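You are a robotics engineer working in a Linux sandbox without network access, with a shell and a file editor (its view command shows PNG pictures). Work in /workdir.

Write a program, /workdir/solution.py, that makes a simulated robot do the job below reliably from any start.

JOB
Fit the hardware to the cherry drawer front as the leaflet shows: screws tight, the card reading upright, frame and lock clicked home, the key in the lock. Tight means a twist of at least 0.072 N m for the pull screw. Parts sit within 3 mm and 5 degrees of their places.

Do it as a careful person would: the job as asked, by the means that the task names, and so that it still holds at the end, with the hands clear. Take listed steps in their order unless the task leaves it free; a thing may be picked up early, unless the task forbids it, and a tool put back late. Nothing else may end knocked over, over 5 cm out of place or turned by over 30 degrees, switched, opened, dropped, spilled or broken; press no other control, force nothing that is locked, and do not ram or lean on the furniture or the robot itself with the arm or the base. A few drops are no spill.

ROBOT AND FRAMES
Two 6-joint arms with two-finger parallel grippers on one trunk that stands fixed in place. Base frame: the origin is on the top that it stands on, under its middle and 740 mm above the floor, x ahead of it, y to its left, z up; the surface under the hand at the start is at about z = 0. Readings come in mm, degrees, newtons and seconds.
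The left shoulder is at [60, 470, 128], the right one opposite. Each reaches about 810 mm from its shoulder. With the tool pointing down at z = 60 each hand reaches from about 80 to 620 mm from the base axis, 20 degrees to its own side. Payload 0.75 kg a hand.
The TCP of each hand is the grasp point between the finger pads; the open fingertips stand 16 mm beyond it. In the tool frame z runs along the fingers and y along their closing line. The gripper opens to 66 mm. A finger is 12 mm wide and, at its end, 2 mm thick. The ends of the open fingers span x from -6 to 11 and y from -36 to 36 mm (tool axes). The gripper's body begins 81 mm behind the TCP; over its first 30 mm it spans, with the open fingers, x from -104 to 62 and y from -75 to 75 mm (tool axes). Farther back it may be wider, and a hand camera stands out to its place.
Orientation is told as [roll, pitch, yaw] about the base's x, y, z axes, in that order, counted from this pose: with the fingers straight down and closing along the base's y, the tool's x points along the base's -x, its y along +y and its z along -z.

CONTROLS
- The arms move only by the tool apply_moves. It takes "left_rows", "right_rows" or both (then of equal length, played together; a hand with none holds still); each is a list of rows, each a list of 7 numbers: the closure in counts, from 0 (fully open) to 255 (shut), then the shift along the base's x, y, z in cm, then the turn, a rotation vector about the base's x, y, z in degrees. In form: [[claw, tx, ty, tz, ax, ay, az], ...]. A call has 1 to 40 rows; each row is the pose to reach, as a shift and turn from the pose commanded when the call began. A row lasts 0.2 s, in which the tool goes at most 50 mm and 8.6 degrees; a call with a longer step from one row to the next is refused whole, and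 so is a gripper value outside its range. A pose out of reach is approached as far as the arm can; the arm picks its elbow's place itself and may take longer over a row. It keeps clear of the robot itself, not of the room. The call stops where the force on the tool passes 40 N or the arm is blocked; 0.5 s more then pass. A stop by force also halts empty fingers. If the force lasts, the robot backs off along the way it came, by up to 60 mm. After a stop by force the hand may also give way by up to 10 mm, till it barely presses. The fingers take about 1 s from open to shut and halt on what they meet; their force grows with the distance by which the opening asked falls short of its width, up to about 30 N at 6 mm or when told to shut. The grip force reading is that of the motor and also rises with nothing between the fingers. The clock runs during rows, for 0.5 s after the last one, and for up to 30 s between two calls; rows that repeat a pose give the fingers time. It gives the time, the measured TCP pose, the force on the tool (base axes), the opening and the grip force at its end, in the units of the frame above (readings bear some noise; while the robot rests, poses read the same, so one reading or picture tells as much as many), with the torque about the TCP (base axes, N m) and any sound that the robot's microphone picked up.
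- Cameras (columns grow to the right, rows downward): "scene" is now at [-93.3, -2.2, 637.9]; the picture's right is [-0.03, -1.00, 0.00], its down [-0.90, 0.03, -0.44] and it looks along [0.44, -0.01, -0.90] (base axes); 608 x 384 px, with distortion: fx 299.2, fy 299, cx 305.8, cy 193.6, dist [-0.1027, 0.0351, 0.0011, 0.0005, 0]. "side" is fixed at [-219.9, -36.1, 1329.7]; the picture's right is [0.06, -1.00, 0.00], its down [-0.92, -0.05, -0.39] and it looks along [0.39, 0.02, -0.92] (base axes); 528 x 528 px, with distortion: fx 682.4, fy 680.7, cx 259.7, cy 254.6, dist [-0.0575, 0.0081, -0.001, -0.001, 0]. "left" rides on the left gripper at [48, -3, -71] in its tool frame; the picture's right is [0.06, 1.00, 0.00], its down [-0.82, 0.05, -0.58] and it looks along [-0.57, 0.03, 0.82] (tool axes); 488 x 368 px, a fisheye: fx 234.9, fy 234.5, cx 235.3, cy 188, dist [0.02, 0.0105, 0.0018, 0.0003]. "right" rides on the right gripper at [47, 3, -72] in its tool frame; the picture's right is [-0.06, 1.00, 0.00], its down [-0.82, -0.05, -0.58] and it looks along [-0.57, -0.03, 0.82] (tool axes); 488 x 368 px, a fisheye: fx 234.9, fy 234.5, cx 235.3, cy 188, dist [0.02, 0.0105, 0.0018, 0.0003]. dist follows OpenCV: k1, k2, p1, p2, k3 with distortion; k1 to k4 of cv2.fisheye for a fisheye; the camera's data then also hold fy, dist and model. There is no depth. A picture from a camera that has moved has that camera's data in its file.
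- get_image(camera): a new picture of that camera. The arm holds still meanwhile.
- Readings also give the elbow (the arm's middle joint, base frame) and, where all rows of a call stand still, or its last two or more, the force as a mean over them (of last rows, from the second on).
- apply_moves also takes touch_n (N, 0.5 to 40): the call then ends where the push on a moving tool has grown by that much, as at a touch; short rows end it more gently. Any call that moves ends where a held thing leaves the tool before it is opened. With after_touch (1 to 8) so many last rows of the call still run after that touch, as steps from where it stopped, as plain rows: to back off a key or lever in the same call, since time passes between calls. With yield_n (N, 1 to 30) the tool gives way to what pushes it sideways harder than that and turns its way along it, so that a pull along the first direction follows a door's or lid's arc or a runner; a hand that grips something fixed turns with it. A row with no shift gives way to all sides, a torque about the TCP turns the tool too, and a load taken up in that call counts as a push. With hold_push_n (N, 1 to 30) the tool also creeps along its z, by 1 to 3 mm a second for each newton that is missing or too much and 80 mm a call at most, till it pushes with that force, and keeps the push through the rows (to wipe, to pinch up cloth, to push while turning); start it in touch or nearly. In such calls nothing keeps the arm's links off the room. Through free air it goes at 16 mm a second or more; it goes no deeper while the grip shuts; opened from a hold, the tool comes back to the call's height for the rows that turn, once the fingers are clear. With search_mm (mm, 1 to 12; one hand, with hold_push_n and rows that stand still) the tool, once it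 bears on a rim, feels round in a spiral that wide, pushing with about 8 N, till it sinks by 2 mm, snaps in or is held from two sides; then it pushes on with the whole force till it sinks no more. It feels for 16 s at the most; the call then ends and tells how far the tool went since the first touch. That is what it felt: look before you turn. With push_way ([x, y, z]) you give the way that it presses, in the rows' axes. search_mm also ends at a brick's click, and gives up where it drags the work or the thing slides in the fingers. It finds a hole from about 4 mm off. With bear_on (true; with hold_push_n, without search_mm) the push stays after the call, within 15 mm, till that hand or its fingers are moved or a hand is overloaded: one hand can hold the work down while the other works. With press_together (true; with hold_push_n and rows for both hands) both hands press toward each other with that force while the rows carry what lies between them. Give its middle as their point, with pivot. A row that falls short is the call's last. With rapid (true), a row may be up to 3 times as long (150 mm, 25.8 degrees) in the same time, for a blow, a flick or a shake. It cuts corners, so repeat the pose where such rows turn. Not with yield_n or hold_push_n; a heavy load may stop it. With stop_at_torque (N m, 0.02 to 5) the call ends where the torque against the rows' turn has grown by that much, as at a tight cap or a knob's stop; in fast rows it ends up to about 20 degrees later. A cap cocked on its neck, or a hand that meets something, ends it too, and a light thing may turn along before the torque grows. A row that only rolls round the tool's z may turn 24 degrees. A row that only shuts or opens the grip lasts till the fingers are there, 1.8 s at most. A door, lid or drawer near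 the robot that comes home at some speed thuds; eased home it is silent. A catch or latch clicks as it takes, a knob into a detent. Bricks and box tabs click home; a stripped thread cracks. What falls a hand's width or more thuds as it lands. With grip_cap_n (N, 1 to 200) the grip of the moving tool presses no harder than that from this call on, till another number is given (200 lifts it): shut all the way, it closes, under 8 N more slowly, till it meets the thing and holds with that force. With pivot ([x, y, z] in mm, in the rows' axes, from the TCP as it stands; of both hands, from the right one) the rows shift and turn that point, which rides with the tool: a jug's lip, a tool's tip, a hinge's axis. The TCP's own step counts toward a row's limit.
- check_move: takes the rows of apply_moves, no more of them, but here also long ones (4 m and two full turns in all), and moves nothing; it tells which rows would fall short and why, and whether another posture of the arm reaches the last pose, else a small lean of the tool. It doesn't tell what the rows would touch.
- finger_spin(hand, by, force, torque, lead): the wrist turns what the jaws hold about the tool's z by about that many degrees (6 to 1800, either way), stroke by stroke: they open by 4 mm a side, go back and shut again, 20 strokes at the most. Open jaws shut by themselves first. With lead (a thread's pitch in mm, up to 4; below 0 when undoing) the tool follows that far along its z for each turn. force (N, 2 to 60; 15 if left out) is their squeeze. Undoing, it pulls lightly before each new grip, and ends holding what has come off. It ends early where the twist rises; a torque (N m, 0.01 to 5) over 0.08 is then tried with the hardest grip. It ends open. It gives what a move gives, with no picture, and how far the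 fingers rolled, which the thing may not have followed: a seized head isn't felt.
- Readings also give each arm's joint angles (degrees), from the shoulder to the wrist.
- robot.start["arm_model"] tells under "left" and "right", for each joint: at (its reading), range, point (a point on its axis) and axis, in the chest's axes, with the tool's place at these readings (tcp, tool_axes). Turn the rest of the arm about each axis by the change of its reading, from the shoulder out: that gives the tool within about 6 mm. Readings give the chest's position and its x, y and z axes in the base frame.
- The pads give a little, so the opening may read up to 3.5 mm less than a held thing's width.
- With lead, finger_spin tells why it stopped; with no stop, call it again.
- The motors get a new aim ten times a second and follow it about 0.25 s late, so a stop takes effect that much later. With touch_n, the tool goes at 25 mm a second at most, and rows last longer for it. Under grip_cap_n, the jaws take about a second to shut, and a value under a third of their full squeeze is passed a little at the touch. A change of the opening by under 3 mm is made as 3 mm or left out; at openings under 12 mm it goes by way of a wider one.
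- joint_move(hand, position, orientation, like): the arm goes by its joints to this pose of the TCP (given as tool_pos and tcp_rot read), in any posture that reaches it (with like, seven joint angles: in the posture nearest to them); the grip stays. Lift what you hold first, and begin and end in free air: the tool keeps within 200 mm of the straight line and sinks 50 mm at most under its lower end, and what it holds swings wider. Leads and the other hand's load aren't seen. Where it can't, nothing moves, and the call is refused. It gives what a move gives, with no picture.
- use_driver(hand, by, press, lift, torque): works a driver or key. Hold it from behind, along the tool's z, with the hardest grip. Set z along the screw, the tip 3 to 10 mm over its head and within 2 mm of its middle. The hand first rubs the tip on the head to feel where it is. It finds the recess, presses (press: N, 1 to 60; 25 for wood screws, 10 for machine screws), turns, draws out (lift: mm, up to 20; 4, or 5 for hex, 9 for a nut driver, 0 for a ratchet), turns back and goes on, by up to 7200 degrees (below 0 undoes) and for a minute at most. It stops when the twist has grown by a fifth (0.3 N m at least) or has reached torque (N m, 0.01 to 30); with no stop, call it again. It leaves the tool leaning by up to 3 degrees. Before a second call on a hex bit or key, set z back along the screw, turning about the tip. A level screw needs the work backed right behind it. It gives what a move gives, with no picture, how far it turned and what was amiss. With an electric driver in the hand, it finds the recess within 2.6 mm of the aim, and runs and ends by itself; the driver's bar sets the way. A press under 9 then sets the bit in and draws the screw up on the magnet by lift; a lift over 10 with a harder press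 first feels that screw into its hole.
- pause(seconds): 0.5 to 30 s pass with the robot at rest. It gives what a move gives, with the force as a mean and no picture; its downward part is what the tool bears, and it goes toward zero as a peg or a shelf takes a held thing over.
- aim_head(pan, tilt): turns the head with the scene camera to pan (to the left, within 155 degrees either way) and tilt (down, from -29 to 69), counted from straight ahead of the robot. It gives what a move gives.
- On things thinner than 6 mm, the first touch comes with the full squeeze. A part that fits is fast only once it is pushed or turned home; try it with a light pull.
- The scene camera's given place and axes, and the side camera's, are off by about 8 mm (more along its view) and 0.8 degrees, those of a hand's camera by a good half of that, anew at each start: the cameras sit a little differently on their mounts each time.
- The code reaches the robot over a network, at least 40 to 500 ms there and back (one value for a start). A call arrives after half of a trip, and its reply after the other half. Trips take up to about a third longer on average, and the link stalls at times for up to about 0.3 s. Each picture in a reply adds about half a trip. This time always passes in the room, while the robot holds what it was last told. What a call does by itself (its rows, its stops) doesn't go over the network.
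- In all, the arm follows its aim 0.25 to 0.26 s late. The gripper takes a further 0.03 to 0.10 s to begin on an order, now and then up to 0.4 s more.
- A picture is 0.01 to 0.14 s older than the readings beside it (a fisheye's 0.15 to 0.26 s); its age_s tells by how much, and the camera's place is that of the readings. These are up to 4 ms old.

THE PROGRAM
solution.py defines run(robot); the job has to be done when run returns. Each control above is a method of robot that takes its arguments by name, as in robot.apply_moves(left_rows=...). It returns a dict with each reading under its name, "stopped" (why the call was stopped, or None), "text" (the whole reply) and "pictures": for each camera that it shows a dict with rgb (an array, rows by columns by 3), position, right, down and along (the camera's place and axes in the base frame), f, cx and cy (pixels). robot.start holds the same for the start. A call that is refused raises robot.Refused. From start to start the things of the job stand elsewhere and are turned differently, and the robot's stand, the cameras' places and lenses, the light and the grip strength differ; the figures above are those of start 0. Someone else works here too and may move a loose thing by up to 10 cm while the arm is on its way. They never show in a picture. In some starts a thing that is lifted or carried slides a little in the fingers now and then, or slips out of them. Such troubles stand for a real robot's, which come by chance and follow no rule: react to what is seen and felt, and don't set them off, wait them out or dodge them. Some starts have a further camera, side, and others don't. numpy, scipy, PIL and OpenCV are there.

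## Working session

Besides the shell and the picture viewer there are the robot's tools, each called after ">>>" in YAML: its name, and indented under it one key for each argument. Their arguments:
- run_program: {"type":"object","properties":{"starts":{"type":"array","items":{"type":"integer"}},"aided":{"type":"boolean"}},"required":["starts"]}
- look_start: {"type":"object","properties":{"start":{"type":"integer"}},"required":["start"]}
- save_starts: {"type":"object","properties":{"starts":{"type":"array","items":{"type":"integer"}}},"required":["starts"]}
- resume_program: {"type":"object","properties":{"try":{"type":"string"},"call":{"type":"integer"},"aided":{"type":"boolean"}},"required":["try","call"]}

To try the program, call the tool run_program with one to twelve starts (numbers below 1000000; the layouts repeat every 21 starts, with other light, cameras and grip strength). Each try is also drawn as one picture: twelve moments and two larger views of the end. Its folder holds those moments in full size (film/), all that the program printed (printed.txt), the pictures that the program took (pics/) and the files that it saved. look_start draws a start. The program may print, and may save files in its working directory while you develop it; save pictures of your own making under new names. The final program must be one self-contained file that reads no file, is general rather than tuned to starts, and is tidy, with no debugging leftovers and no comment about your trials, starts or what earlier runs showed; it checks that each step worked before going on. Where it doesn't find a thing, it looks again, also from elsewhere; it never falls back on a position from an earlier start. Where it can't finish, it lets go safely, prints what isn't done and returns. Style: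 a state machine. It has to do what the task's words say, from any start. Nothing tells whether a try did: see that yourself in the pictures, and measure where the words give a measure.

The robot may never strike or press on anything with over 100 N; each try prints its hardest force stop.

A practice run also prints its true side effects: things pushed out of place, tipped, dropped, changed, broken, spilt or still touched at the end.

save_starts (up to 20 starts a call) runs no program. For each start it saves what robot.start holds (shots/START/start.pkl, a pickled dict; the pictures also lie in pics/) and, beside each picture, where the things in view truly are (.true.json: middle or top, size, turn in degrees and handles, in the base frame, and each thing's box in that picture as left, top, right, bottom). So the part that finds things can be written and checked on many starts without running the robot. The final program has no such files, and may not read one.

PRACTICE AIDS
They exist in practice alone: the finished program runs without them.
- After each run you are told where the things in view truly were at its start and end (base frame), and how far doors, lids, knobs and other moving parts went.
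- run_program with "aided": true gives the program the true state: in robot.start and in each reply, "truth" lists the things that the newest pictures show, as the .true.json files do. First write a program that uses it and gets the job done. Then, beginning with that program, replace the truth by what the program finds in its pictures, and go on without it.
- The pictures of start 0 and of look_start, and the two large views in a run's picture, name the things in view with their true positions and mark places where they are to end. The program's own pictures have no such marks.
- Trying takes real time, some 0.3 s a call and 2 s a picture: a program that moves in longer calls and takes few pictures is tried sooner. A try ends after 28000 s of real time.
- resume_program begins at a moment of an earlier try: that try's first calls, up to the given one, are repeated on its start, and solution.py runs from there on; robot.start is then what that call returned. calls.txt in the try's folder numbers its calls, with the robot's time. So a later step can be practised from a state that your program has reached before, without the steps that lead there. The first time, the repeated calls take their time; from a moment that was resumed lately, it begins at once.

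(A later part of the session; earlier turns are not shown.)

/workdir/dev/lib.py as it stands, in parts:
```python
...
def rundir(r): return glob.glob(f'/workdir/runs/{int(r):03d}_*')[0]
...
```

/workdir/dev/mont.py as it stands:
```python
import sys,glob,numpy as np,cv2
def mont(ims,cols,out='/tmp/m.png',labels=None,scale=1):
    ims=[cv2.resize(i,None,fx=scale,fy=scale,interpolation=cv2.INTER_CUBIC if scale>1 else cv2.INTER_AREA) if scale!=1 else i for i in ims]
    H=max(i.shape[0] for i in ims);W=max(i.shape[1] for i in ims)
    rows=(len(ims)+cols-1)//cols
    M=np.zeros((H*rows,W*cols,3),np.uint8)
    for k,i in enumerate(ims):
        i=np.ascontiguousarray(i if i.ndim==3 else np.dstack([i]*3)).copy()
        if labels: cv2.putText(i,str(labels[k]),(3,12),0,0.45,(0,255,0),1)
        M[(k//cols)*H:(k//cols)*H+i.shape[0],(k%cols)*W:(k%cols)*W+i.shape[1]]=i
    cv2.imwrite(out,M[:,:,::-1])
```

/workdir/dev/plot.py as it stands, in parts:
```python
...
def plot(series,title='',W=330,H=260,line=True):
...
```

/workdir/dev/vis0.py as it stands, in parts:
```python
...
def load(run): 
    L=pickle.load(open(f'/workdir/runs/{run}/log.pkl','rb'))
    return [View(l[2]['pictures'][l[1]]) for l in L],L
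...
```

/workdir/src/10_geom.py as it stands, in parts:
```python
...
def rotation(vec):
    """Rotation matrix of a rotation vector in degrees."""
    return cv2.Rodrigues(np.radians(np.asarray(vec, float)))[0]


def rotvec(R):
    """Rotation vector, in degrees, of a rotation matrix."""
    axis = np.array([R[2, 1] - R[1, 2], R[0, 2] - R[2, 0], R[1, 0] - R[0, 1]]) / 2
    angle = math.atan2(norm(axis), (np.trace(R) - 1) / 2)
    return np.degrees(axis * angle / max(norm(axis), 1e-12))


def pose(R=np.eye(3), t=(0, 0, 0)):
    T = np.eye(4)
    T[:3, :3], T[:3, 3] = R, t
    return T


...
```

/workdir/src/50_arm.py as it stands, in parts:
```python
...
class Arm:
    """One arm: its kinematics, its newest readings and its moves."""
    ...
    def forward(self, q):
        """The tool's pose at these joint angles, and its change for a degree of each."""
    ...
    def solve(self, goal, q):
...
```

```bash
cd /workdir; cat src/30_survey.py src/40_models.py src/45_parts.py src/60_turn.py; cat build.py dev/wrap.py dev/id.py dev/lg.py dev/show.py dev/lib.py dev/plot.py
```

```text
# ---------------------------------------------------------------- finding things by colour

# Colours as log(R/B), log(R/G) and log brightness, each less that of the mat.
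COLOURS = {'mat': (0, 0, 0), 'cherry': (1.11, .61, .1), 'walnut': (.73, .36, -.23), 'white': (.5, .25, .8),
           'tan': (1.07, .44, .2), 'brass': (1.6, .45, .3), 'red': (1.65, 1.2, 0), 'black': (.47, .24, -1.1)}


def frame_of(colour, z, w, h, band, x=0):
    """Four patches that surround a w by h rectangle."""
    return [(colour, .25, z, x, s * (h + band) / 2, w, band) for s in (-1, 1)] + \
           [(colour, .25, z, x + s * (w + band) / 2, 0, band, h) for s in (-1, 1)]


# How each thing looks from above: patches of (colour, weight, height, x, y, width, depth).
LOOKS = {
    'front': [('cherry', 1, 19, 0, 0, 340, 144), ('cherry', -.08, 19, 115, 32, 18, 18)]
    + [(c, -w, *r) for c, w, *r in frame_of('cherry', 19, 340, 144, 12)],
    'board': [('walnut', 1, 16, 0, 0, 190, 240), ('white', .15, 27, 0, -26, 150, 28)]
    + [(c, -w, *r) for c, w, *r in frame_of('walnut', 16, 190, 240, 12)],
    'screws': [('tan', 1, 30, 0, 0, 50, 80), ('white', -1, 30, 0, 0, 50, 80)]
    + [(c, -w, *r) for c, w, *r in frame_of('tan', 30, 62, 92, 12)],
    'card': [('white', .6, 32, 0, -5, 76, 28), ('red', .6, 32, 0, 14, 76, 10)]
    + [(c, -w, *r) for c, w, *r in frame_of('white', 32, 80, 42, 12)],
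    'driver': [('red', .3, 220, 0, 0, 36, 36), ('red', .3, 110, 0, 0, 30, 30), ('brass', .2, 180, 84, 0, 20, 20),
               ('brass', .2, 120, 84, 0, 16, 16), ('tan', .5, 70, 42, 0, 190, 70)]
    + [(c, -w / 2, *r) for c, w, *r in frame_of('red', 226, 46, 46, 12) + frame_of('tan', 70, 190, 70, 12, 42)],
}


def tint(rgb):
    logs = np.log(np.maximum(rgb, 0) + 8)
    return np.stack([logs[..., 0] - logs[..., 2], logs[..., 0] - logs[..., 1], logs.mean(-1)], -1)


def mat_tint(view):
    """The colour of the mat in this picture: the bluest part of the working area."""
    rgb, seen = view.top_view(np.eye(4), np.arange(80, 480, 4.), np.arange(-560, 560, 4.), 0)
    tints = tint(rgb)[seen]
    return np.median(tints[tints[:, 0] < np.percentile(tints[:, 0], 35)], 0)


def colour_maps(view, mat):
    """For each known colour, how surely each pixel has it."""
    metric = np.array([[1 / .2, -.5 / .05, 0], [0, 1 / .05, 0], [0, 0, 1 / .35]])
    tints = (tint(view.image) - mat) @ metric
    far = np.stack([((tints - np.array(c) @ metric) ** 2).sum(-1) for c in COLOURS.values()])
    near = np.exp(-.5 * (far - far.min(0))).astype(np.float32)
    return dict(zip(COLOURS, near / near.sum(0)))


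def spot(view, maps, patches, area=(70, 580, -520, 520), cell=4., yaws=range(-180, 180, 5)):
    """The place and turn at which these patches best match the picture, and how well."""
    xs, ys = np.arange(area[0], area[1], cell), np.arange(area[2], area[3], cell)
    X, Y = np.meshgrid(xs, ys, indexing='ij')
    layers = {}
    for colour, _, z, *_ in patches:
        uv = view.pixels(np.eye(4), np.stack([X, Y, np.full(X.shape, float(z))], -1))
        layers[colour, z] = view.sample(uv, maps[colour], cv2.INTER_LINEAR) * view.sees(uv)
    half = int(max(math.hypot(abs(x) + w / 2, abs(y) + h / 2) for *_, x, y, w, h in patches) / cell) + 1
    grid = np.stack(np.meshgrid(*[np.arange(-half, half + 1) * cell] * 2, indexing='ij'), -1)
    best = (-np.inf, None)
    for yaw in yaws:
        local = grid @ rotation((0, 0, yaw))[:2, :2]
        kernels = dict.fromkeys(layers, 0)
        for colour, weight, z, x, y, w, h in patches:
            inside = np.clip((np.array([w, h]) / 2 - abs(local - (x, y))) / cell + .5, 0, 1).prod(-1)
            kernels[colour, z] = kernels[colour, z] + weight * inside / inside.sum()
        score = sum(cv2.filter2D(layers[k], -1, kernels[k], borderType=cv2.BORDER_CONSTANT) for k in layers)
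        i, j = np.unravel_index(score.argmax(), score.shape)
        if score[i, j] > best[0]:
            best = (float(score[i, j]), planar(xs[i], ys[j], yaw))
    return best


# ---------------------------------------------------------------- shapes (mm)

TIP = 16            # the fingertips stand this far beyond the TCP
TOP = 19            # face of the drawer front; its frame has x toward the lock and y toward its top edge
PULL_ROW, CARD_ROW, LOCK_X, SCREW_X = -34, 32, 115, 60


def finger_edges(width):
    parts = []
    for s in (-1, 1):
        y = s * (width / 2 - .06)
        near, far, outer = np.array([4.83, y, TIP]), np.array([-4.83, y, TIP]), np.array([4.83, y + s * 1.92, TIP])
        for a, b, count in ((near, far, 8), (far, far + 40 * np.array([-.369, s * .103, -1]), 20),
                            (outer + 25 * np.array([.199, s * .431, -1]), outer, 14)):
            parts.append(line(*(a, b)[::s], count, DARK))
    return np.vstack(parts)


def finger_bodies(width):
    """Corners of convex bodies that hold the fingers, in tool axes."""
    slices = ((TIP, -5, 5, 0, 2), (-14, -16, 11, 3, 15), (-45, -28, 20, 5, 38), (-75, -34, 26, 5, 55))
    rings = [[box((x0, x1), (s * (width / 2 + y0), s * (width / 2 + y1)), (z,)) for z, x0, x1, y0, y1 in slices]
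             for s in (-1, 1)]
    return [np.vstack(r[i:i + 2]) for r in rings for i in range(3)]


def front_edges(fitted=()):
    """The drawer front's outline, and those of its holes and recesses that are still open."""
    parts = [rectangle(0, 0, TOP, 340.3, 144.2, (56, 20), WARM)]
    if 'plate' not in fitted:
        parts += [rectangle(0, PULL_ROW, TOP, 151.9, 30.2, (16, 6), DARK, INSIDE)]
        parts += [circle(s * SCREW_X, PULL_ROW, TOP - 1.4, 5.2, 14, DARK) for s in (-1, 1)]
    if 'card' not in fitted:
        parts += [rectangle(0, CARD_ROW, TOP - .4, 78.1, 40, (12, 8), DARK, INSIDE)]
    if 'frame' not in fitted:
        parts += [circle(s * 47, CARD_ROW, TOP, 2.5, 10, DARK) for s in (-1, 1)]
    if 'ring' not in fitted:
        parts += [circle(LOCK_X, CARD_ROW, TOP, 15.9, 20, DARK, INSIDE)]
        parts += [circle(LOCK_X, CARD_ROW, TOP - 1.4, 9.6, 7, DARK, BOTH, (a - 50, a + 50)) for a in (0, 180)]
        parts += [line((LOCK_X + s * 4, CARD_ROW + s * 8.1, TOP - 1.4), (LOCK_X - s * 4, CARD_ROW + s * 8.1, TOP - 1.4),
                       4, DARK) for s in (-1, 1)]
    return np.vstack(parts)


class Part:
    """A piece of hardware. Its frame lies in the middle of the face that it rests on when fitted."""

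    def __init__(self, rest, home, entry, width, grasp, body, outline):
        self.rest, self.home = shift(*rest), shift(*home)       # on its stand, and on the front
        self.entry = entry                                      # how far it goes into the front
        self.width = width                                      # between the fingers
        self.grasp = pose(DOWN, (grasp[0], 0, grasp[1] + TIP))  # from the fingertips' x and z
        self.body, self.edges = box(*body), np.vstack(outline)
        self.turn = .45 if body[0][1] > 20 else 1.5             # how far it may be turned as it enters


BRASS, NOT_BRASS = (.5, .4, -.4), (-.5, -.4, .4)
PARTS = {
    'plate': Part((0, -26, 24), (0, PULL_ROW, TOP - 1.4), 1.4, 28, (-16, 0), ((-75, 75), (-14, 14), (0, 3)),
                  [rectangle(0, 0, 3, 149.7, 27.8, (30, 8), ANY, INSIDE)]
                  + [circle(s * SCREW_X, 0, 3, 5.5, 14, ANY) for s in (-1, 1)]),
    'pull': Part((0, 90, 16), (0, PULL_ROW, TOP + 1.6), 6, 11, (-8, 22), ((-70, 70), (-9, 9), (-6, 36)),
                 [circle(-SCREW_X, 0, 4, 3, 12, ANY)]
                 + [line((s * 69.5, -s * 8.5, 4), (s * 69.5, s * 8.5, 4), 8, ANY, INSIDE) for s in (-1, 1)]
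                 + [line(*((-69.5, s * 8.5, 4), (-42, s * 8.5, 4))[::-s], 10, ANY, INSIDE) for s in (-1, 1)]
                 + [line(*((60, s * 8.5, 4), (69.5, s * 8.5, 4))[::-s], 4, ANY, INSIDE) for s in (-1, 1)]
                 + [line((s * 32, s * 5.5, 30.5), (-s * 32, s * 5.5, 30.5), 14, ANY) for s in (-1, 1)]),
    'frame': Part((0, 35, 16), (0, CARD_ROW, TOP), 7, 48, (0, 1.2), ((-52, 52), (-24, 24), (-7, 6)),
                  [rectangle(0, 0, 6, 102.7, 47.4, (22, 12), ANY, INSIDE),
                   rectangle(0, 0, 6, 72, 32.4, (14, 8), ANY, OUTSIDE)]),
    'ring': Part((0, -85, 24), (LOCK_X, CARD_ROW, TOP - 1.4), 1.4, 30, (0, 1.6), ((-15, 15), (-15, 15), (0, 4)),
                 [circle(0, 0, 4, 15.05, 36, BRASS), circle(0, 0, 4, 9.8, 24, NOT_BRASS)]),
    'lock': Part((-60, -85, 22), (LOCK_X, CARD_ROW, TOP + 2.6), 18, 24, (0, -2), ((-12, 12), (-12, 12), (-18, 6)),
                 [circle(0, 0, 4.6, 12, 20, ANY, INSIDE), rectangle(0, 0, 6, 7.5, 2.5, (6, 3), DARK)]),
    'key': Part((60, -85, 3), (LOCK_X, CARD_ROW, TOP + 8.5 - 18), 18, 6, (0, 27), ((-4, 4), (-1.5, 1.5), (0, 30)),
                [line((-3.5, -1, 0), (-3.5, -1, 12), 8, ANY), line((-3.5, 1, 12), (-3.5, 1, 0), 8, ANY),
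                 line((-3.5, .5, 0), (-3.5, -.5, 0), 4, ANY)]),
}


def board_edges(gone=()):
    """The hardware board's outline and those of the parts that are still on it."""
    return np.vstack([rectangle(0, 0, 16, 190, 240, (26, 32), (.4, 0, -.6), INSIDE)]
                     + [moved(part.rest, part.edges) for name, part in PARTS.items() if name not in (*gone, 'key')])


RED, PALE, STEEL = (.5, -.5, -.3), (-.2, .5, .5), (-.5, 0, .5)
SCREW_HEAD, SCREW_LENGTH = 43, 22       # top of a screw that stands in its block
DRIVER_REST, DRIVER_TOP = shift(z=6), 220       # the driver's frame lies in its tip
DRIVER_GRASP = pose(rotation((0, 0, 90)) @ DOWN, (0, 0, 164))


def quartered(*parts):
    return np.vstack([moved(planar(0, 0, yaw), part) for yaw in (0, 90, 180, 270) for part in parts])


def block_edges(colour, x, w, h, z, counts):
    """A plain block's outline: its top's far edges and its foot's near ones."""
    return np.vstack([rectangle(x, 0, z, w, h, counts, colour, INSIDE), rectangle(x, 0, 0, w, h, counts, colour, OUTSIDE)])


def head_edges(y):
    return circle(0, y, SCREW_HEAD - .8, 4.4, 14, STEEL)


SCREW_BLOCK = block_edges(WARM, 0, 50, 80, 30, (14, 18))
STAND = block_edges(WARM, 42, 190, 70, 70, (30, 12))
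DRIVER_CAP = quartered(line((1.25, -1.25, 220), (5.25, -1.25, 220), 3, PALE), line((5.25, -1.25, 220), (5.25, 1.25, 220), 2, PALE),
                       line((5.25, 1.25, 220), (1.25, 1.25, 220), 3, PALE),
                       line((20.75, -16, 216.6), (20.75, 16, 216.6), 10, RED, INSIDE))
DRIVER_FACE = np.vstack([line(*((s * 20, -19.6, z), (s * 20, -19.6, z + 58))[::s], 14, RED) for s in (-1, 1) for z in (94, 152)]
                        + [line((x, -18.4, 88), (x + 7, -18.4, 88), 5, RED) for x in (-12, 5)])
DRIVER_BODY = box((-21, 21), (-21, 21), (86, 220))


# ---------------------------------------------------------------- planning the front's turn

# Footprints (x, y, width, depth) of what stands round the front.
FOOTPRINTS = {'board': (0, 0, 190, 240), 'screws': (0, 0, 50, 80), 'card': (0, 0, 80, 60), 'driver': (42, 0, 190, 70)}
TRUNK_RADIUS = 62
PUSH_POINTS = {'left': (-110, 78), 'right': (95, -78)}      # where the fingers push, in the front's frame


def on_front(states, point):
    """Where a point of the front lies for front states (..., [x, y, yaw])."""
    c, s = np.cos(np.radians(states[..., 2])), np.sin(np.radians(states[..., 2]))
    return states[..., :2] + np.stack([c * point[0] - s * point[1], s * point[0] + c * point[1]], -1)


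def overreach(states, left, right):
    """How far the worst of the front's working points lies beyond easy reach of the arm that serves it."""
    needs = ((left, (LOCK_X, CARD_ROW), 555), (left, (0, PULL_ROW), 550), (right, (0, CARD_ROW), 560),
             (right, (SCREW_X, PULL_ROW), 500), (right, (-SCREW_X, PULL_ROW), 500))
    return np.max([norm(on_front(states, p) - arm.shoulder, axis=-1) - limit for arm, p, limit in needs], 0)


def plan_turn(places, left, right):
    """The best way to swing the front's lock end forward between two fingers that push its long sides.
    While it turns they can also shift it sideways. Returns its states [x, y, yaw] along the way."""
    start = np.array([*places['front'][:2, 3], heading(places['front'])])
    rim = [apply(places[name], rectangle(x, y, 0, w, h, (w // 14, h // 14), ANY)[:, :3])
           for name, (x, y, w, h) in FOOTPRINTS.items() if name in places]
    rim = np.vstack(rim + [circle(0, 0, 0, TRUNK_RADIUS, 16, ANY)[:, :3]])[:, :2]
    drifts = np.repeat(box(*[spaced(100, 25)] * 3), 6, axis=1)
    best = (np.inf, None)
    for goal in np.arange(max(start[2] + 6, -24), max(start[2] + 7, 13), 6):
        yaws = np.linspace(start[2], goal, 19)
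        sideways = np.radians((yaws[1:] + yaws[:-1]) / 2)
        steps = drifts[..., None] * np.c_[-np.sin(sideways), np.cos(sideways)] * np.radians(yaws[1] - yaws[0])
        centres = start[:2] + np.cumsum(np.concatenate([0 * steps[:, :1], steps], 1), 1)
        states = np.concatenate([centres, np.broadcast_to(yaws[:, None], (len(centres), 19, 1))], -1)
        away = rim - centres[:, :, None]
        c, s = np.cos(np.radians(yaws))[:, None], np.sin(np.radians(yaws))[:, None]
        gap = np.maximum(abs(c * away[..., 0] + s * away[..., 1]) - 170, abs(c * away[..., 1] - s * away[..., 0]) - 72)
        hands = {arm: on_front(states, PUSH_POINTS[arm.side]) for arm in (left, right)}
        cost = (overreach(states[:, -1], left, right) + .5 * np.maximum(14 - gap.min(-1), 0).sum(-1)
                + .02 * abs(drifts).mean(-1)
                + sum(np.maximum(norm(p - arm.shoulder, axis=-1) - 570, 0).max(-1) for arm, p in hands.items())
                + np.maximum(115 - norm(hands[right] - places['driver'][:2, 3], axis=-1), 0).max(-1))
        if cost.min() < best[0]:
            best = (cost.min(), states[cost.argmin()])
    return best[1]
"""build.py [final] | [stop=a,b] [resume=runs/x/state_NNNN.pkl] [first=state] [extra=file] [patch=code]"""
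import sys,glob
a=dict((x.split('=',1)+[''])[:2] for x in sys.argv[1:])
s=''.join(open(f).read() for f in sorted(glob.glob('/workdir/src/*.py')))
if 'final' not in a:
    if 'extra' in a: s+='\n'+open(a['extra']).read()
    s+='\nSTOP=%r; FIRST=%r; PATCH=%r; RESUME=%r\n'%(a.get('stop','').split(','),a.get('first'),a.get('patch',''),open(a['resume'],'rb').read() if 'resume' in a else None)+open('/workdir/dev/wrap.py').read()
open('/workdir/solution.py','w').write(s); compile(s,'solution.py','exec')


# ================= dev wrapper (never in the final program)
import pickle,glob,os,traceback,time
np.set_printoptions(precision=2,suppress=True,linewidth=160)
class Spy:
    def __init__(s,r): s.r=r; s.start=r.start; s.Refused=r.Refused; s.n=0; s.t=r.start.get('time_s',0); s.truth={}; s.log=open('log.txt','w'); s.pic=None; s.last=[]
    def __getattr__(s,k):
        f=getattr(s.r,k)
        def g(**kw):
            o=f(**kw); s.n+=1; s.t=o.get('time_s',s.t)
            s.last=o.get('truth') or []
            for t in o.get('truth') or []:
                if isinstance(t,dict): s.truth[t['name']]=t
            extra=[l for l in o.get('text','').split('\n') if not l.startswith(('time_s','left_','right_','chest','head pan','left joints','right joints','taken','truth'))]
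            hs=[h for h in('left','right') if h+'_rows' in kw or kw.get('hand')==h]
            s.log.write(f"{s.n} {s.t} {k} {[(a,b) for a,b in kw.items() if 'rows' not in a]} "+' '.join(f"{h[0]} {o.get(h+'_tool_pos')} {o.get(h+'_tcp_rot')} F{o.get(h+'_contact_force')} w{o.get(h+'_grip_width')} g{o.get(h+'_grasp_force')}" for h in hs)+f" {o.get('stopped') or ''} {extra if extra else ''}\n"); s.log.flush()
            return o
        return g
SPY=None; NF=[0]
_print=print
def print(*a):
    t=' '.join(str(x) for x in a); SPY.log.write('> '+t+'\n'); SPY.log.flush()
    if t[:1].isupper(): _print(t)
_fit=fit
def fit(pairs,T,spread,*a,**k):
    T2,m=_fit(pairs,T,spread,*a,**k); NF[0]+=1; v,M=pairs[-1]
    who=sys._getframe(1).f_code.co_name
    SPY.log.write(f"   fit{NF[0]} {who} match {m:.2f} d {(inv(T)@T2)[:3,3]} {rotvec((inv(T)@T2)[:3,:3])} at {T2[:3,3]} yaw {heading(T2):.2f} tilt {np.degrees(T2[:2,2])}\n")
    pickle.dump((who,[(dict(v.__dict__,image=v.image.astype(np.uint8)),M) for v,M in pairs],T,spread,T2,m),open(f'fit{NF[0]:03d}.pkl','wb'))
    return T2,m
import sys
def _state(j):
    return {k:({a:b for a,b in v.__dict__.items() if a!='robot'} if isinstance(v,Arm) else v) for k,v in j.__dict__.items() if k!='robot'}
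_step=Job.step
def _st(j,state):
    SPY.log.write(f'=== {state} after call {SPY.n} t={SPY.t}\n'); pickle.dump((state,SPY.t,SPY.n,_state(j)),open(f'state_{SPY.n:04d}.pkl','wb'))
    if state in STOP: return 'done'
    return _step(j,state)
Job.step=_st
def run(robot):
    global SPY
    SPY=Spy(robot); t=robot.start.get('time_s',0); t0=time.time()
    if RESUME and t>0:
        state,_,n,d=pickle.loads(RESUME); SPY.n=n
        j=Job.__new__(Job); j.robot=SPY
        for k,v in d.items():
            if k in('left','right'):
                a=Arm.__new__(Arm); a.point=np.zeros(3); a.__dict__.update(v); a.robot=SPY; v=a
            setattr(j,k,v)
        for a in(j.left,j.right): a.read(SPY.pause(seconds=.5))
        exec(PATCH)
        j.run(FIRST or state)
    else: Job(SPY).run()
    SPY.log.write('real %.0f s\n'%(time.time()-t0)); SPY.log.close()
from lib import *
rec,d=pickle.load(open(rundir(sys.argv[1])+'/ident.pkl','rb')); arm=Arm.__new__(Arm); arm.__dict__.update(d)
np.set_printoptions(precision=2,suppress=True,linewidth=200)
for seq in rec:
    C=seq[0][1].copy(); a=seq[0][2].copy(); q0=a.copy(); print('q',q0)
    A=[];Q=[]
    for dd,T,q,F in seq:
        C=pose(rotation(dd[3:])@C[:3,:3],C[:3,3]+dd[:3]); 
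        for _ in range(3):
            Tn,J=arm.forward(a); a=a+np.linalg.solve(J,np.r_[C[:3,3]-Tn[:3,3],rotvec(C[:3,:3]@Tn[:3,:3].T)]); 
            Tn,J=arm.forward(q); q=q+np.linalg.solve(J,np.r_[T[:3,3]-Tn[:3,3],rotvec(T[:3,:3]@Tn[:3,:3].T)])
        A.append(a-q0);Q.append(q-q0)
    A=np.array(A);Q=np.array(Q)
    for j in range(6):
        dq=np.diff(Q[:,j]); e=(A-Q)[1:,j]
        print(j,'+',e[dq>.04],'\n  -',e[dq<-.04],'\n  still',e[abs(dq)<=.04].min().round(2),e[abs(dq)<=.04].max().round(2))
"""lg.py run [start=N] [from=call] [to=call] [all=1] : compact log"""
import sys,glob,re
a=dict(x.split('=') for x in sys.argv[2:]); d=glob.glob(f"/workdir/runs/{int(sys.argv[1]):03d}_start{a.get('start','*')}")[0]; n=0
for l in open(d+'/log.txt'):
    m=re.match(r'(\d+) ',l)
    if m: n=int(m[1])
    if not int(a.get('from',0))<=n<=int(a.get('to',1e9)): continue
    l=l.rstrip()
    if 'get_image' in l: continue
    if l.startswith('   fit'):
        w=l.split()
        if a.get('all')=='2': print(l)
        else: print('  ',w[0],w[1],w[3],end='')
        continue
    if m and 'all' not in a and not re.search(r"g[\d.]+ +\S",l) and 'apply_moves []' in l: continue
    if l.startswith('> held') and 'all' not in a: continue
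    print(re.sub(r' +',' ',l.replace('apply_moves','mv').replace(', ',' '))[:int(a.get('w',330))])
"""show.py run n n n ... [sc=1] [cols=3] [crop=x,y,w,h] [raw=1] [g=gamma]"""
from lib import *
a=dict(x.split('=') for x in sys.argv[1:] if '=' in x); ns=[x for x in sys.argv[1:] if '=' not in x]; sc=float(a.get('sc',1)); ims=[]; lab=[]
for n in ns[1:]:
    r,n=n.split(':') if ':' in n else (ns[0],n)
    pairs,T,sp,T2,m=loadfit(r,int(n)); v,M=pairs[-1]; im=draw(v,T2,None if 'raw' in a else M,sc,float(a.get('g',1)),'raw' not in a)
    if 'crop' in a: x,y,w,h=map(float,a['crop'].split(',')); im=crop(im,(x,y),w,h,sc)
    ims.append(im); lab.append('%s:%s %.2f'%(r,n,m))
mont(ims,int(a.get('cols',3)),labels=lab)
import sys,pickle,time,glob,os; sys.path.insert(0,'/workdir/dev')
from mont import mont
exec(''.join(open(f).read() for f in sorted(glob.glob('/workdir/src/*.py'))))
np.set_printoptions(precision=2,suppress=True,linewidth=170)
def rundir(r): return glob.glob(f'/workdir/runs/{int(r):03d}_*')[0]
def loadfit(r,n):
    who,ps,T,spread,T2,m=pickle.load(open(f'{rundir(r)}/fit{n:03d}.pkl','rb')); pairs=[]
    for d,M in ps:
        v=View.__new__(View); v.__dict__.update(d); v.image=v.image.astype(np.float32); pairs.append((v,M))
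    return pairs,T,spread,T2,m
def draw(v,T,M,sc=1.5,gamma=1,mask=True):
    im=(255*(v.image/255)**gamma).astype(np.uint8)
    im=cv2.resize(im,None,fx=sc,fy=sc,interpolation=cv2.INTER_CUBIC)
    if mask:
        c,_=cv2.findContours(cv2.resize(v.hidden,None,fx=sc,fy=sc,interpolation=0),cv2.RETR_LIST,cv2.CHAIN_APPROX_NONE); cv2.drawContours(im,c,-1,(0,200,255),1)
    if M is not None:
        P,uv,n,ok=find_edges(v,T,M,1.5)
        if len(P):
            p=v.pixels(T,P); ok=ok&(abs(((p-uv)*n).sum(1))<.9)
            for q,o in zip((p+.5)*sc-.5,ok): cv2.circle(im,(int(round(q[0])),int(round(q[1]))),1,(0,255,0) if o else (255,0,255),-1)
    return im
def crop(im,c,w,h,sc):
    x,y=int(c[0]*sc),int(c[1]*sc); w=int(w*sc);h=int(h*sc)
    return np.pad(im,((h,h),(w,w),(0,0)))[y+h//2:y+h//2+h,x+w//2:x+w//2+w]
from scipy.optimize import least_squares
def dims(views,make,p0,sd=1.5,spread=(3,3,3,1,1,1),verbose=True):
    """views: [(view,T)], make(p,i)->edge model; joint fit of named dims and poses"""
    names=list(p0); p=np.array([p0[k] for k in names],float); n=len(p); x=np.r_[p,np.zeros(6*len(views))]
    D=lambda x:dict(zip(names,x[:n]))
    for reach in(4,3,2,1.5,1.5):
        obs=[]
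        for i,(v,T) in enumerate(views):
            M=make(D(x),i); Ti=nudged(T,x[n+6*i:n+6*i+6]); P,uv,nr,ok=find_edges(v,Ti,M,reach)
            idx=np.array([np.argmin(norm(M[:,:3]-q,axis=1)) for q in P[ok]],int); obs.append((idx,uv[ok],nr[ok]))
        def res(x):
            r=[((v.pixels(nudged(T,x[n+6*i:n+6*i+6]),make(D(x),i)[idx,:3])-uv)*nr).sum(1) for i,((v,T),(idx,uv,nr)) in enumerate(zip(views,obs))]
            return np.r_[np.concatenate(r),.3*(x[:n]-p)/sd,.3*x[n:]/np.tile(spread,len(views))]
        s=least_squares(res,x,loss='cauchy',f_scale=.4); x=s.x
    e=np.sqrt(np.diag(inv(s.jac.T@s.jac)))*.3
    if verbose: print({k:'%.2f±%.2f'%(a,b) for k,a,b in zip(names,x,e)},'med',np.median(abs(s.fun)).round(2))
    return D(x),[nudged(T,x[n+6*i:n+6*i+6]) for i,(v,T) in enumerate(views)]
import numpy as np, cv2
COL=[(220,30,30),(30,150,30),(30,30,220),(200,140,0),(160,0,160),(0,160,160),(0,0,0),(120,120,120)]
def plot(series,title='',W=330,H=260,line=True):
    im=np.full((H,W,3),255,np.uint8)
    xs=np.concatenate([np.asarray(s[0],float) for s in series]); ys=np.concatenate([np.asarray(s[1],float) for s in series])
    x0,x1,y0,y1=xs.min(),xs.max(),ys.min(),ys.max()
    f=lambda x,y:(int(40+(x-x0)/(x1-x0+1e-9)*(W-50)),int(H-20-(y-y0)/(y1-y0+1e-9)*(H-40)))
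    if y0<0<y1: cv2.line(im,f(x0,0),f(x1,0),(200,200,200))
    if x0<0<x1: cv2.line(im,f(0,y0),f(0,y1),(200,200,200))
    for k,(x,y) in enumerate(series):
        P=[f(a,b) for a,b in zip(x,y)]
        for i,p in enumerate(P):
            cv2.circle(im,p,1,COL[k%8],-1)
            if i and line: cv2.line(im,P[i-1],p,COL[k%8],1,cv2.LINE_AA)
    for t,p in ((title,(45,12)),('%.2f'%y1,(0,24)),('%.2f'%y0,(0,H-20)),('%.2f'%x0,(30,H-5)),('%.2f'%x1,(W-45,H-5))): cv2.putText(im,t,p,0,0.4,(0,0,0),1)
    return im
```

```bash
cd /workdir; ls runs; ls runs/037_start0; cat /tmp/x.py; python3 dev/id.py 037 2>&1 | head -70
```

```text
002_start1
003_start0
004_start0
005_start0
006_start0
006_start7
007_start0
007_start4
008_start0
009_start0
010_start0
011_start0
012_start0
013_start0
014_start0
015_start0
016_start0
016_start11
016_start5
017_start0
018_start0
019_start0
020_start0
021_start0
022_start0
023_start0
024_start0
025_start0
026_start0
027_start0
028_start0
029_start0
030_start0
031_start0
032_start0
033_start0
034_start0
035_start0
036_start0
037_start0
calls.txt
film
film.png
ident.pkl
log.txt
pics
printed.txt
solution.py
state_0110.pkl
def _over(self,T,p,yaw): return T@planar(p[0],p[1],yaw,p[2])@inv(self.held)
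def _ident(self):
    arm=self.right; rng=np.random.default_rng(1); rec=[]
    for place in (self.over(self.places['screws'],(0,20,85),-90),self.over(self.places['front'],(60,-50,75),90)):
        arm.go(place,step=30); seq=[]; tot=np.zeros(6)
        arm.look(); seq.append((np.zeros(6),arm.T.copy(),arm.q.copy(),arm.reply['right_contact_force']))
        for i in range(44):
            d=np.zeros(6); d[:3]=np.round(rng.normal(0,1,3)*(.7,.7,1.5)*rng.choice([.6,1.5,2.5])-tot[:3]*.15,1)
            if i>=34: d[3:]=rng.integers(-1,2,3)*.573
            tot+=d
            row=[arm.claw,*(d[:3]/10).tolist(),*d[3:].tolist()]
            arm.read(self.robot.apply_moves(right_rows=[[arm.claw]+[x/2 for x in row[1:4]]+row[4:],row,row])); arm.look()
            seq.append((d,arm.T.copy(),arm.q.copy(),arm.reply['right_contact_force']))
        rec.append(seq)
    pickle.dump((rec,{k:v for k,v in arm.__dict__.items() if k not in('robot','reply')}),open('ident.pkl','wb'))
    return 'done'
Job.peek2=_ident; Job.over=_over
q [ 47.58  -8.7   95.1   -0.78  94.76 127.42]
0 + [0.2  0.26 0.22 0.31 0.32 0.31 0.33 0.08 0.47] 
  - [ 0.02  0.01  0.09  0.1   0.07  0.39  0.1   0.07 -0.1   0.04 -0.2   0.03 -0.    0.06] 
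  still -0.04 0.38
1 + [0.27 0.23] 
  - [ 0.11  0.02  0.25 -0.45 -0.11] 
  still -0.37 0.69
2 + [ 0.03  0.11  0.21 -0.07 -0.01 -0.01  0.13  0.07  0.15 -0.09 -0.12 -0.25  0.13  0.33 -0.03  0.07 -0.09  0.05] 
  - [-0.89 -0.78 -0.9   0.17 -0.76 -0.64 -0.91 -0.51 -0.77 -0.85 -0.61 -0.54] 
  still -0.73 -0.1
3 + [0.24 0.03 0.31 0.15 0.14] 
  - [-0.05 -0.2   0.   -0.03 -0.23] 
  still -0.0 0.04
4 + [ 0.2   0.23  0.27  0.26  0.1  -0.01  0.26 -0.01  0.24 -0.04 -0.22  0.16] 
  - [-0.3  -0.19 -0.24 -0.17 -0.18 -0.21 -0.21 -0.31 -0.33 -0.49 -0.11 -0.25 -0.1  -0.45] 
  still -0.22 0.11
5 + [0.27 0.33 0.29 0.4  0.36 0.38 0.45 0.29 0.26] 
  - [0.02 0.   0.09 0.06 0.46 0.07 0.02 0.19 0.15 0.17 0.46] 
  still -0.32 0.42
q [  60.     32.1    41.2    -2.65  108.26 -118.11]
0 + [0.09 0.04 0.04 0.   0.03 0.06 0.06 0.08] 
  - [-0.22 -0.19 -0.12 -0.15 -0.2  -0.23 -0.14 -0.27 -0.16 -0.1  -0.13 -0.15 -0.23] 
  still -0.24 0.09
1 + [ 0.98  0.05  1.19  0.4  -0.23  0.28  1.41  1.08  0.99  1.4   1.11] 
  - [ 0.11 -0.04 -0.33  0.58  0.59 -0.19 -0.49 -0.21 -0.37 -0.35 -0.22 -0.36  0.23  0.3 ] 
  still -0.72 1.07
2 + [ 0.31 -0.73 -0.65  0.08  0.07  0.31 -0.43 -0.29 -0.26 -0.51 -0.26 -0.48 -0.16 -0.33 -0.71 -0.61 -0.59 -0.88 -0.69 -0.57 -0.05  0.35 -0.68] 
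  - [-1.5  -1.34 -0.93 -1.3  -1.45 -0.51 -1.33 -1.44 -0.45 -1.23 -0.7  -0.81 -1.12 -0.73] 
  still -1.45 0.14
3 + [0.54 0.11 0.23 0.06 0.09 0.06 0.12] 
  - [0.02 0.04] 
  still 0.01 0.31
4 + [ 0.75  0.57  0.43  0.67  0.72  0.69 -0.03  0.47  0.56  0.65 -0.02  0.51  0.13  0.14  0.61  0.39] 
  - [-0.08  0.48  0.4   0.06 -0.02 -0.12  0.1   0.14  0.22 -0.16  0.06  0.02  0.16  0.18  0.18  0.44  0.3   0.35  0.06 -0.33  0.37] 
  still 0.07 0.68
5 + [0.13 0.16 0.16 0.13 0.16 0.06] 
  - [ 0.17 -0.11 -0.14 -0.22 -0.13 -0.15 -0.31 -0.13 -0.19  0.11] 
  still -0.25 0.43
```

View /workdir/start0/pics/000_scene.png

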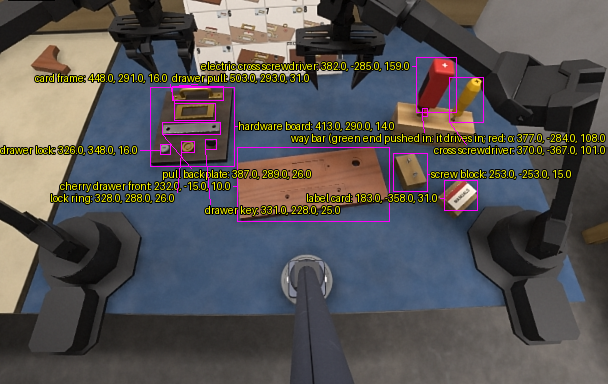

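```bash
cd /workdir; python3 dev/lg.py 35 all=1 w=600 | tail -30; echo; cat runs/035_start0/printed.txt | tail -30 | cut -c1-400; sed -n '/^def _over/,/^STOP/p' runs/035_start0/solution.py | cut -c1-220 | head -60
```

```text
109 190.9 pause [('seconds' 0.5)]
110 192.0 pause [('seconds' 0.5)]
=== peek2 after call 110 t=192.0
111 196.2 mv [] r [278.7 -290.6 256.7] [-0.7 -1.3 -80.0] F[0.8 -0.5 -5.8] w41.7 g30.3
   fit1 _tipview 0.94> tip [ -2.69 1.57 163.48]
   fit2 locate 1.00   fit3 _tipview 0.89> tip [ -2.87 1. 163.84]
   fit4 locate 1.00114 198.5 mv [] r [269.1 -253.8 227.7] [0.1 0.7 -78.6] F[4.0 3.7 1.7] w41.7 g29.9
115 199.7 mv [] r [268.8 -251.0 226.9] [0.5 0.9 -78.6] F[-1.0 -1.2 -1.1] w41.7 g30.2
   fit5 _tipview 0.97> tip [ -2.7 1.41 163.4 ]
   fit6 locate 1.00> off [-2.75 21.27 62.37]
117 201.2 mv [] r [270.8 -251.7 213.6] [-0.5 0.5 -78.7] F[0.2 0.1 -3.0] w41.7 g29.5
118 202.4 mv [] r [270.0 -252.1 213.6] [-0.7 0.4 -78.7] F[1.6 1.2 -3.6] w41.7 g29.6
119 203.6 mv [] r [269.5 -252.6 213.7] [-0.9 0.3 -78.7] F[0.6 -0.3 -6.6] w41.7 g29.8
120 205.1 mv [] r [269.9 -250.7 215.6] [0.2 0.6 -78.3] F[5.3 3.7 -1.1] w41.7 g30.0
121 206.3 mv [] r [269.1 -251.5 215.3] [0.1 0.5 -78.3] F[6.3 5.6 0.2] w41.7 g29.9
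   fit7 _tipview 0.97> tip [ -2.72 1.43 163.49]
   fit8 locate 1.00> off [-1.15 20.07 50.72]
123 243.8 use_driver [('hand' 'right') ('by' 90) ('press' 5) ('lift' 3)] r [244.9 -288.9 214.6] [9.4 10.1 -77.5] F[-2.5 -2.8 -11.4] w41.7 g30.3 ['turned: 0.0']
> ['time_s: 243.8' 'turned: 0.0']
> {'stopped': None 'time_s': 243.8 'turned': 0.0 'pictures': {}}
> [('pull screw' [232.0 -259.0 32.0] 0) ('pull screw' [271.0 -256.0 32.0] 10) ('electric cross screwdriver' [245.0 -283.0 207.0] 13) ('cross screwdriver' [370.0 -367.0 101.0] 1) ('screw block' [252.0 -257.0 15.0] 0)]
   fit9 _tipview 0.97> tip [ -6.85 0.93 164.11]
   fit10 locate 0.56> off [ 1.91 15.89 55.1 ]
> [('pull screw' [271.0 -256.0 32.0] 10) ('electric cross screwdriver' [245.0 -283.0 207.0] 13) ('cross screwdriver' [370.0 -367.0 101.0] 1) ('screw block' [252.0 -257.0 15.0] 0)]
real 79 s

def _over(self,T,p,yaw): return T@planar(p[0],p[1],yaw,p[2])@inv(self.held)
def _say(arm,r):
    arm.read(r); print(r['text'][-900:] if 0 else [l for l in r['text'].split('\n') if not l.startswith(('left','right_','chest','head','truth'))]); print({k:v for k,v in r.items() if not k.startswith(('left','right','ch
    print([(t['name'],t['centre'],t.get('tilt')) for t in r.get('truth') or [] if 'screw' in t['name']])
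def _peek2(self):
    arm=self.right; B=self.places['screws']
    arm.go(self.over(B,(45,20,88),-90),step=30)
    B=self.tipview('screws',SCREW_BLOCK,True)
    B=self.tipview('screws',SCREW_BLOCK)
    for z in (62,50):
        arm.go(self.over(B,(0,20,z),-90),step=20); arm.settle(self.over(B,(0,20,z),-90),.7,1.5)
        B=self.tipview('screws',SCREW_BLOCK)
        print('off',(inv(B)@arm.T@self.held)[:3,3])
    _say(arm,self.robot.use_driver(hand='right',by=90,press=5,lift=3))
    B=self.tipview('screws',SCREW_BLOCK)
    print('off',(inv(B)@arm.T@self.held)[:3,3])
    print([(t['name'],t['centre'],t.get('tilt')) for t in SPY.truth.values() if 'screw' in t['name']])
    return 'done'
Job.peek=_peek; Job.peek2=_peek2; Job.tipview=_tipview; Job.over=_over

STOP=['']; FIRST=None; PATCH=''; RESUME=b'\x80\x04\x95./\x00\x00\x00\x00\x00\x00(\x8c\x05peek2\x94G@g\xbc\xcc\xcc\xcc\xcc\xcdKl}\x94(\x8c\x04left\x94}\x94(\x8c\x04side\x94\x8c\x04left\x94\x8c\x04claw\x94K\xb4\x8c\x06soun
```

```bash
cd /workdir; python3 dev/lg.py 36 all=1 w=260 | tail -70; sed -n '/^def _over/,/^STOP/p' runs/036_start0/solution.py | cut -c1-220 | head -60
```

```text
109 190.9 pause [('seconds' 0.5)]
110 192.0 pause [('seconds' 0.5)]
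=== peek2 after call 110 t=192.0
111 196.2 mv [] r [278.7 -290.6 256.7] [-0.7 -1.3 -80.0] F[0.8 -0.5 -5.8] w41.7 g30.3
   fit1 _tipview 0.94   fit2 locate 1.00> tip [ -2.19 0.25 163.72] off [43.42 18.93 91.49] [-1.52 0.74]
113 198.7 mv [] r [269.0 -254.4 221.1] [0.3 0.2 -79.2] F[1.2 -0.1 -1.5] w41.7 g29.9
   fit3 _tipview 0.97   fit4 locate 1.00> tip [ -2.2 0.1 163.78] off [ 1.62 18.75 56.33] [-0.03 -0.36]
115 200.4 mv [] r [270.2 -252.3 211.5] [0.0 0.2 -79.2] F[-4.6 -3.5 -6.6] w41.7 g30.3
116 201.6 mv [] r [270.4 -252.1 211.0] [-0.1 0.2 -79.2] F[-6.6 -6.5 -9.2] w41.7 g29.4
   fit5 _tipview 0.97   fit6 locate 1.00> tip [ -2.18 0.26 163.84] off [-0.45 19.36 46.1 ] [-0.08 0.06]
118 202.9 mv [] r [271.2 -252.2 211.7] [-0.1 0.2 -79.2] F[-7.6 -7.1 -8.7] w41.7 g29.6
119 204.1 mv [] r [271.5 -252.0 211.4] [-0.1 0.2 -79.2] F[-3.5 -4.6 -6.9] w41.7 g30.1
   fit7 _tipview 0.95   fit8 locate 1.00> tip [ -2.21 0.3 163.9 ] off [-0.33 20.55 46.37] [-0.1 0. ]
121 205.4 mv [] r [271.2 -252.3 211.9] [-0.2 0.1 -79.2] F[-0.9 -2.6 -4.7] w41.7 g30.0
122 206.6 mv [] r [270.4 -251.2 212.1] [-0.1 0.2 -79.2] F[-1.7 -2.4 -2.1] w41.7 g29.5
   fit9 _tipview 0.97   fit10 locate 1.00> tip [ -2.23 0.23 163.96] off [-1.57 19.78 47.04] [-0.12 0.07]
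124 207.9 mv [] r [270.5 -251.2 212.1] [-0.1 0.2 -79.2] F[0.1 0.4 -1.5] w41.7 g30.0
125 209.1 mv [] r [270.9 -251.7 212.1] [-0.1 0.2 -79.3] F[-1.4 -2.0 -5.1] w41.7 g29.2
   fit11 _tipview 0.97   fit12 locate 1.00> tip [ -2.25 0.27 164.02] off [-0.81 20.32 47.16] [-0.1 0.04]
127 210.4 mv [] r [271.5 -252.2 212.0] [-0.1 0.2 -79.3] F[2.3 2.4 -1.2] w41.7 g29.7
128 211.6 mv [] r [271.0 -251.8 212.0] [-0.1 0.1 -79.2] F[-1.3 -2.7 -6.1] w41.7 g30.0
> [([273.0 -249.0 32.0] 0 -78.0) ([253.0 -253.0 15.0] 0 -78.0)] [([273.0 -248.0 47.0] 0.2)]
130 213.1 mv [] r [270.5 -250.6 209.6] [0.0 0.3 -79.2] F[5.8 3.7 4.3] w41.7 g29.9
   fit13 _tipview 0.97   fit14 locate 1.00> tip [ -2.28 0.15 164.08] off [-2.41 20.36 45.12] [-0.03 -0.04]
> [([273.0 -249.0 32.0] 0 -78.0) ([253.0 -253.0 15.0] 0 -78.0)] [([273.0 -246.0 45.0] 0.2)]
133 214.7 mv [] r [270.6 -251.7 205.8] [0.0 0.2 -79.2] F[2.0 3.0 0.6] w41.7 g29.6
   fit15 _tipview 0.97   fit16 locate 1.00> tip [ -2.28 0.22 164.13] off [-1.18 19.7 41.02] [-0.05 -0.04]
> [([273.0 -248.0 32.0] 6 -81.0) ([253.0 -253.0 15.0] 0 -78.0)] [([273.0 -247.0 41.0] -16.6)]
136 216.2 mv [] r [271.5 -252.3 205.6] [0.1 0.3 -79.2] F[3.4 3.7 4.5] w41.7 g29.8
   fit17 _tipview 0.98   fit18 locate 1.00> tip [ -2.28 0.21 164.19] off [-0.38 20.83 40.25] [ 0.01 -0.14]
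> [([273.0 -248.0 32.0] 6 -123.0) ([253.0 -253.0 15.0] 0 -78.0)] [([274.0 -248.0 41.0] -65.7)]
139 217.6 mv [] r [271.2 -252.8 204.9] [0.2 0.3 -79.2] F[5.9 5.8 6.5] w41.7 g30.5
   fit19 _tipview 0.97   fit20 locate 1.00> tip [ -2.33 0.14 164.25] off [ 0.07 20.61 40.08] [ 0.02 -0.15]
> [([273.0 -249.0 32.0] 4 -128.0) ([253.0 -253.0 15.0] 0 -78.0)] [([274.0 -248.0 40.0] -142.7)]
142 219.0 mv [] r [270.8 -253.6 204.9] [0.2 0.3 -79.2] F[5.1 4.8 6.7] w41.7 g29.6
   fit21 _tipview 0.95   fit22 locate 1.00> tip [ -2.23 0.26 164.31] off [ 0.49 20.38 39.98] [ 0.02 -0.21]
> [([273.0 -249.0 32.0] 2 80.0) ([253.0 -253.0 15.0] 0 -78.0)] [([273.0 -249.0 40.0] -297.2)]
145 220.5 mv [] r [270.4 -253.9 204.8] [0.3 0.4 -79.2] F[4.9 4.6 9.4] w41.7 g30.0
   fit23 _tipview 0.95   fit24 locate 1.00> tip [ -2.18 0.41 164.36] off [ 0.46 20.12 39.55] [ 0.13 -0.34]
> [([273.0 -249.0 32.0] 1 133.0) ([253.0 -253.0 15.0] 0 -79.0)] [([273.0 -249.0 40.0] -605.2)]
148 222.1 mv [] r [268.9 -255.0 205.7] [-0.1 0.1 -79.2] F[-4.3 -4.7 -8.8] w41.7 g30.2
   fit25 _tipview 0.97   fit26 locate 1.00> tip [ -2.17 0.3 164.42] off [ 2.14 17.53 40.51] [-0.12 0.05]
> [([272.0 -250.0 32.0] 9 -40.0) ([253.0 -253.0 15.0] 0 -79.0)] [([271.0 -251.0 41.0] -773.5)]
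151 223.8 mv [] r [268.7 -255.2 210.6] [-0.3 0.0 -79.2] F[-3.7 -4.3 -9.7] w41.7 g29.8
   fit27 _tipview 0.98   fit28 locate 1.00> tip [ -2.21 0.29 164.48] off [ 2.67 16.75 45.43] [-0.28 0.24]
> [([272.0 -250.0 32.0] 9 -40.0) ([253.0 -253.0 15.0] 0 -79.0)] [([270.0 -252.0 46.0] -773.5)]
154 225.4 mv [] r [268.8 -255.0 215.1] [-0.3 0.0 -79.2] F[-4.2 -4.7 -9.6] w41.7 g29.5
   fit29 _tipview 0.98   fit30 locate 1.00> tip [ -2.19 0.36 164.54] off [ 2.67 16.91 50.45] [-0.27 0.25]
> [([272.0 -250.0 32.0] 9 -40.0) ([253.0 -253.0 15.0] 0 -79.0)] [([270.0 -252.0 50.0] -773.5)]
157 227.0 mv [] r [269.0 -254.9 221.0] [-0.3 0.0 -79.2] F[-1.9 -2.0 -7.2] w41.7 g29.8
   fit31 _tipview 0.98   fit32 locate 1.00> tip [ -2.23 0.26 164.6 ] off [ 2.48 17.03 55.25] [-0.31 0.27]
> [([272.0 -250.0 32.0] 9 -40.0) ([253.0 -253.0 15.0] 0 -79.0)] [([270.0 -252.0 56.0] -773.5)]
real 76 s
def _over(self,T,p,yaw): return T@planar(p[0],p[1],yaw,p[2])@inv(self.held)
def tr(self):
    self.robot.get_image(camera='scene'); T=SPY.truth
    print([(t['centre'],t.get('tilt'),t.get('yaw')) for t in SPY.last if t['name'] in('pull screw','screw block')],[(t['pivot'],t['now']) for t in SPY.last if 'shaft' in t['name']])
def _peek2(self):
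    arm=self.right; B=self.places['screws']
    arm.go(self.over(B,(45,20,88),-90),step=30)
    B=self.tipview('screws',SCREW_BLOCK,True)
    arm.go(self.over(B,(0,20,55),-90),step=20)
    for i in range(5):
        B=self.tipview('screws',SCREW_BLOCK); g=self.over(B,(0,20,47),-90)
        if norm(arm.miss(g)[:2])<.4 and abs(arm.miss(g)[2])<1.5: break
        arm.settle(g,.3,1.5,2,2)
    tr(self)
    for z in (44,41,39,39,39,39):
        arm.nudge(arm.miss(self.over(B,(0,20,z),-90))); B=self.tipview('screws',SCREW_BLOCK); tr(self)
    for i in range(4):
        arm.nudge((0,0,5)); B=self.tipview('screws',SCREW_BLOCK); tr(self)
    return 'done'
Job.peek2=_peek2; Job.tipview=_tipview; Job.over=_over

STOP=['']; FIRST=None; PATCH=''; RESUME=b'\x80\x04\x95./\x00\x00\x00\x00\x00\x00(\x8c\x05peek2\x94G@g\xbc\xcc\xcc\xcc\xcc\xcdKl}\x94(\x8c\x04left\x94}\x94(\x8c\x04side\x94\x8c\x04left\x94\x8c\x04claw\x94K\xb4\x8c\x06soun
```

```bash
cd /workdir/dev; cat > id2.py <<'E'
from lib import *
from plot import plot
rec,d=pickle.load(open(rundir(sys.argv[1])+'/ident.pkl','rb')); arm=Arm.__new__(Arm); arm.__dict__.update(d)
np.set_printoptions(precision=2,suppress=True,linewidth=200)
ims=[]
for seq in rec:
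    C=seq[0][1].copy(); a=seq[0][2].copy(); q0=a.copy()
    A=[];Q=[]
    for dd,T,q,F in seq[:35]:
        C=pose(rotation(dd[3:])@C[:3,:3],C[:3,3]+dd[:3]); 
        for _ in range(3):
            Tn,J=arm.forward(a); a=a+np.linalg.solve(J,np.r_[C[:3,3]-Tn[:3,3],rotvec(C[:3,:3]@Tn[:3,:3].T)]); 
            Tn,J=arm.forward(q); q=q+np.linalg.solve(J,np.r_[T[:3,3]-Tn[:3,3],rotvec(T[:3,:3]@Tn[:3,:3].T)])
        A.append(a-q0);Q.append(q-q0)
    A=np.array(A);Q=np.array(Q)
    for j in range(6):
        ims.append(plot([(A[:,j],Q[:,j])],'j%d q vs aim'%j,W=400,H=300))
mont(ims,4)
E
python3 id2.py 37
```

```text
(no output)
```

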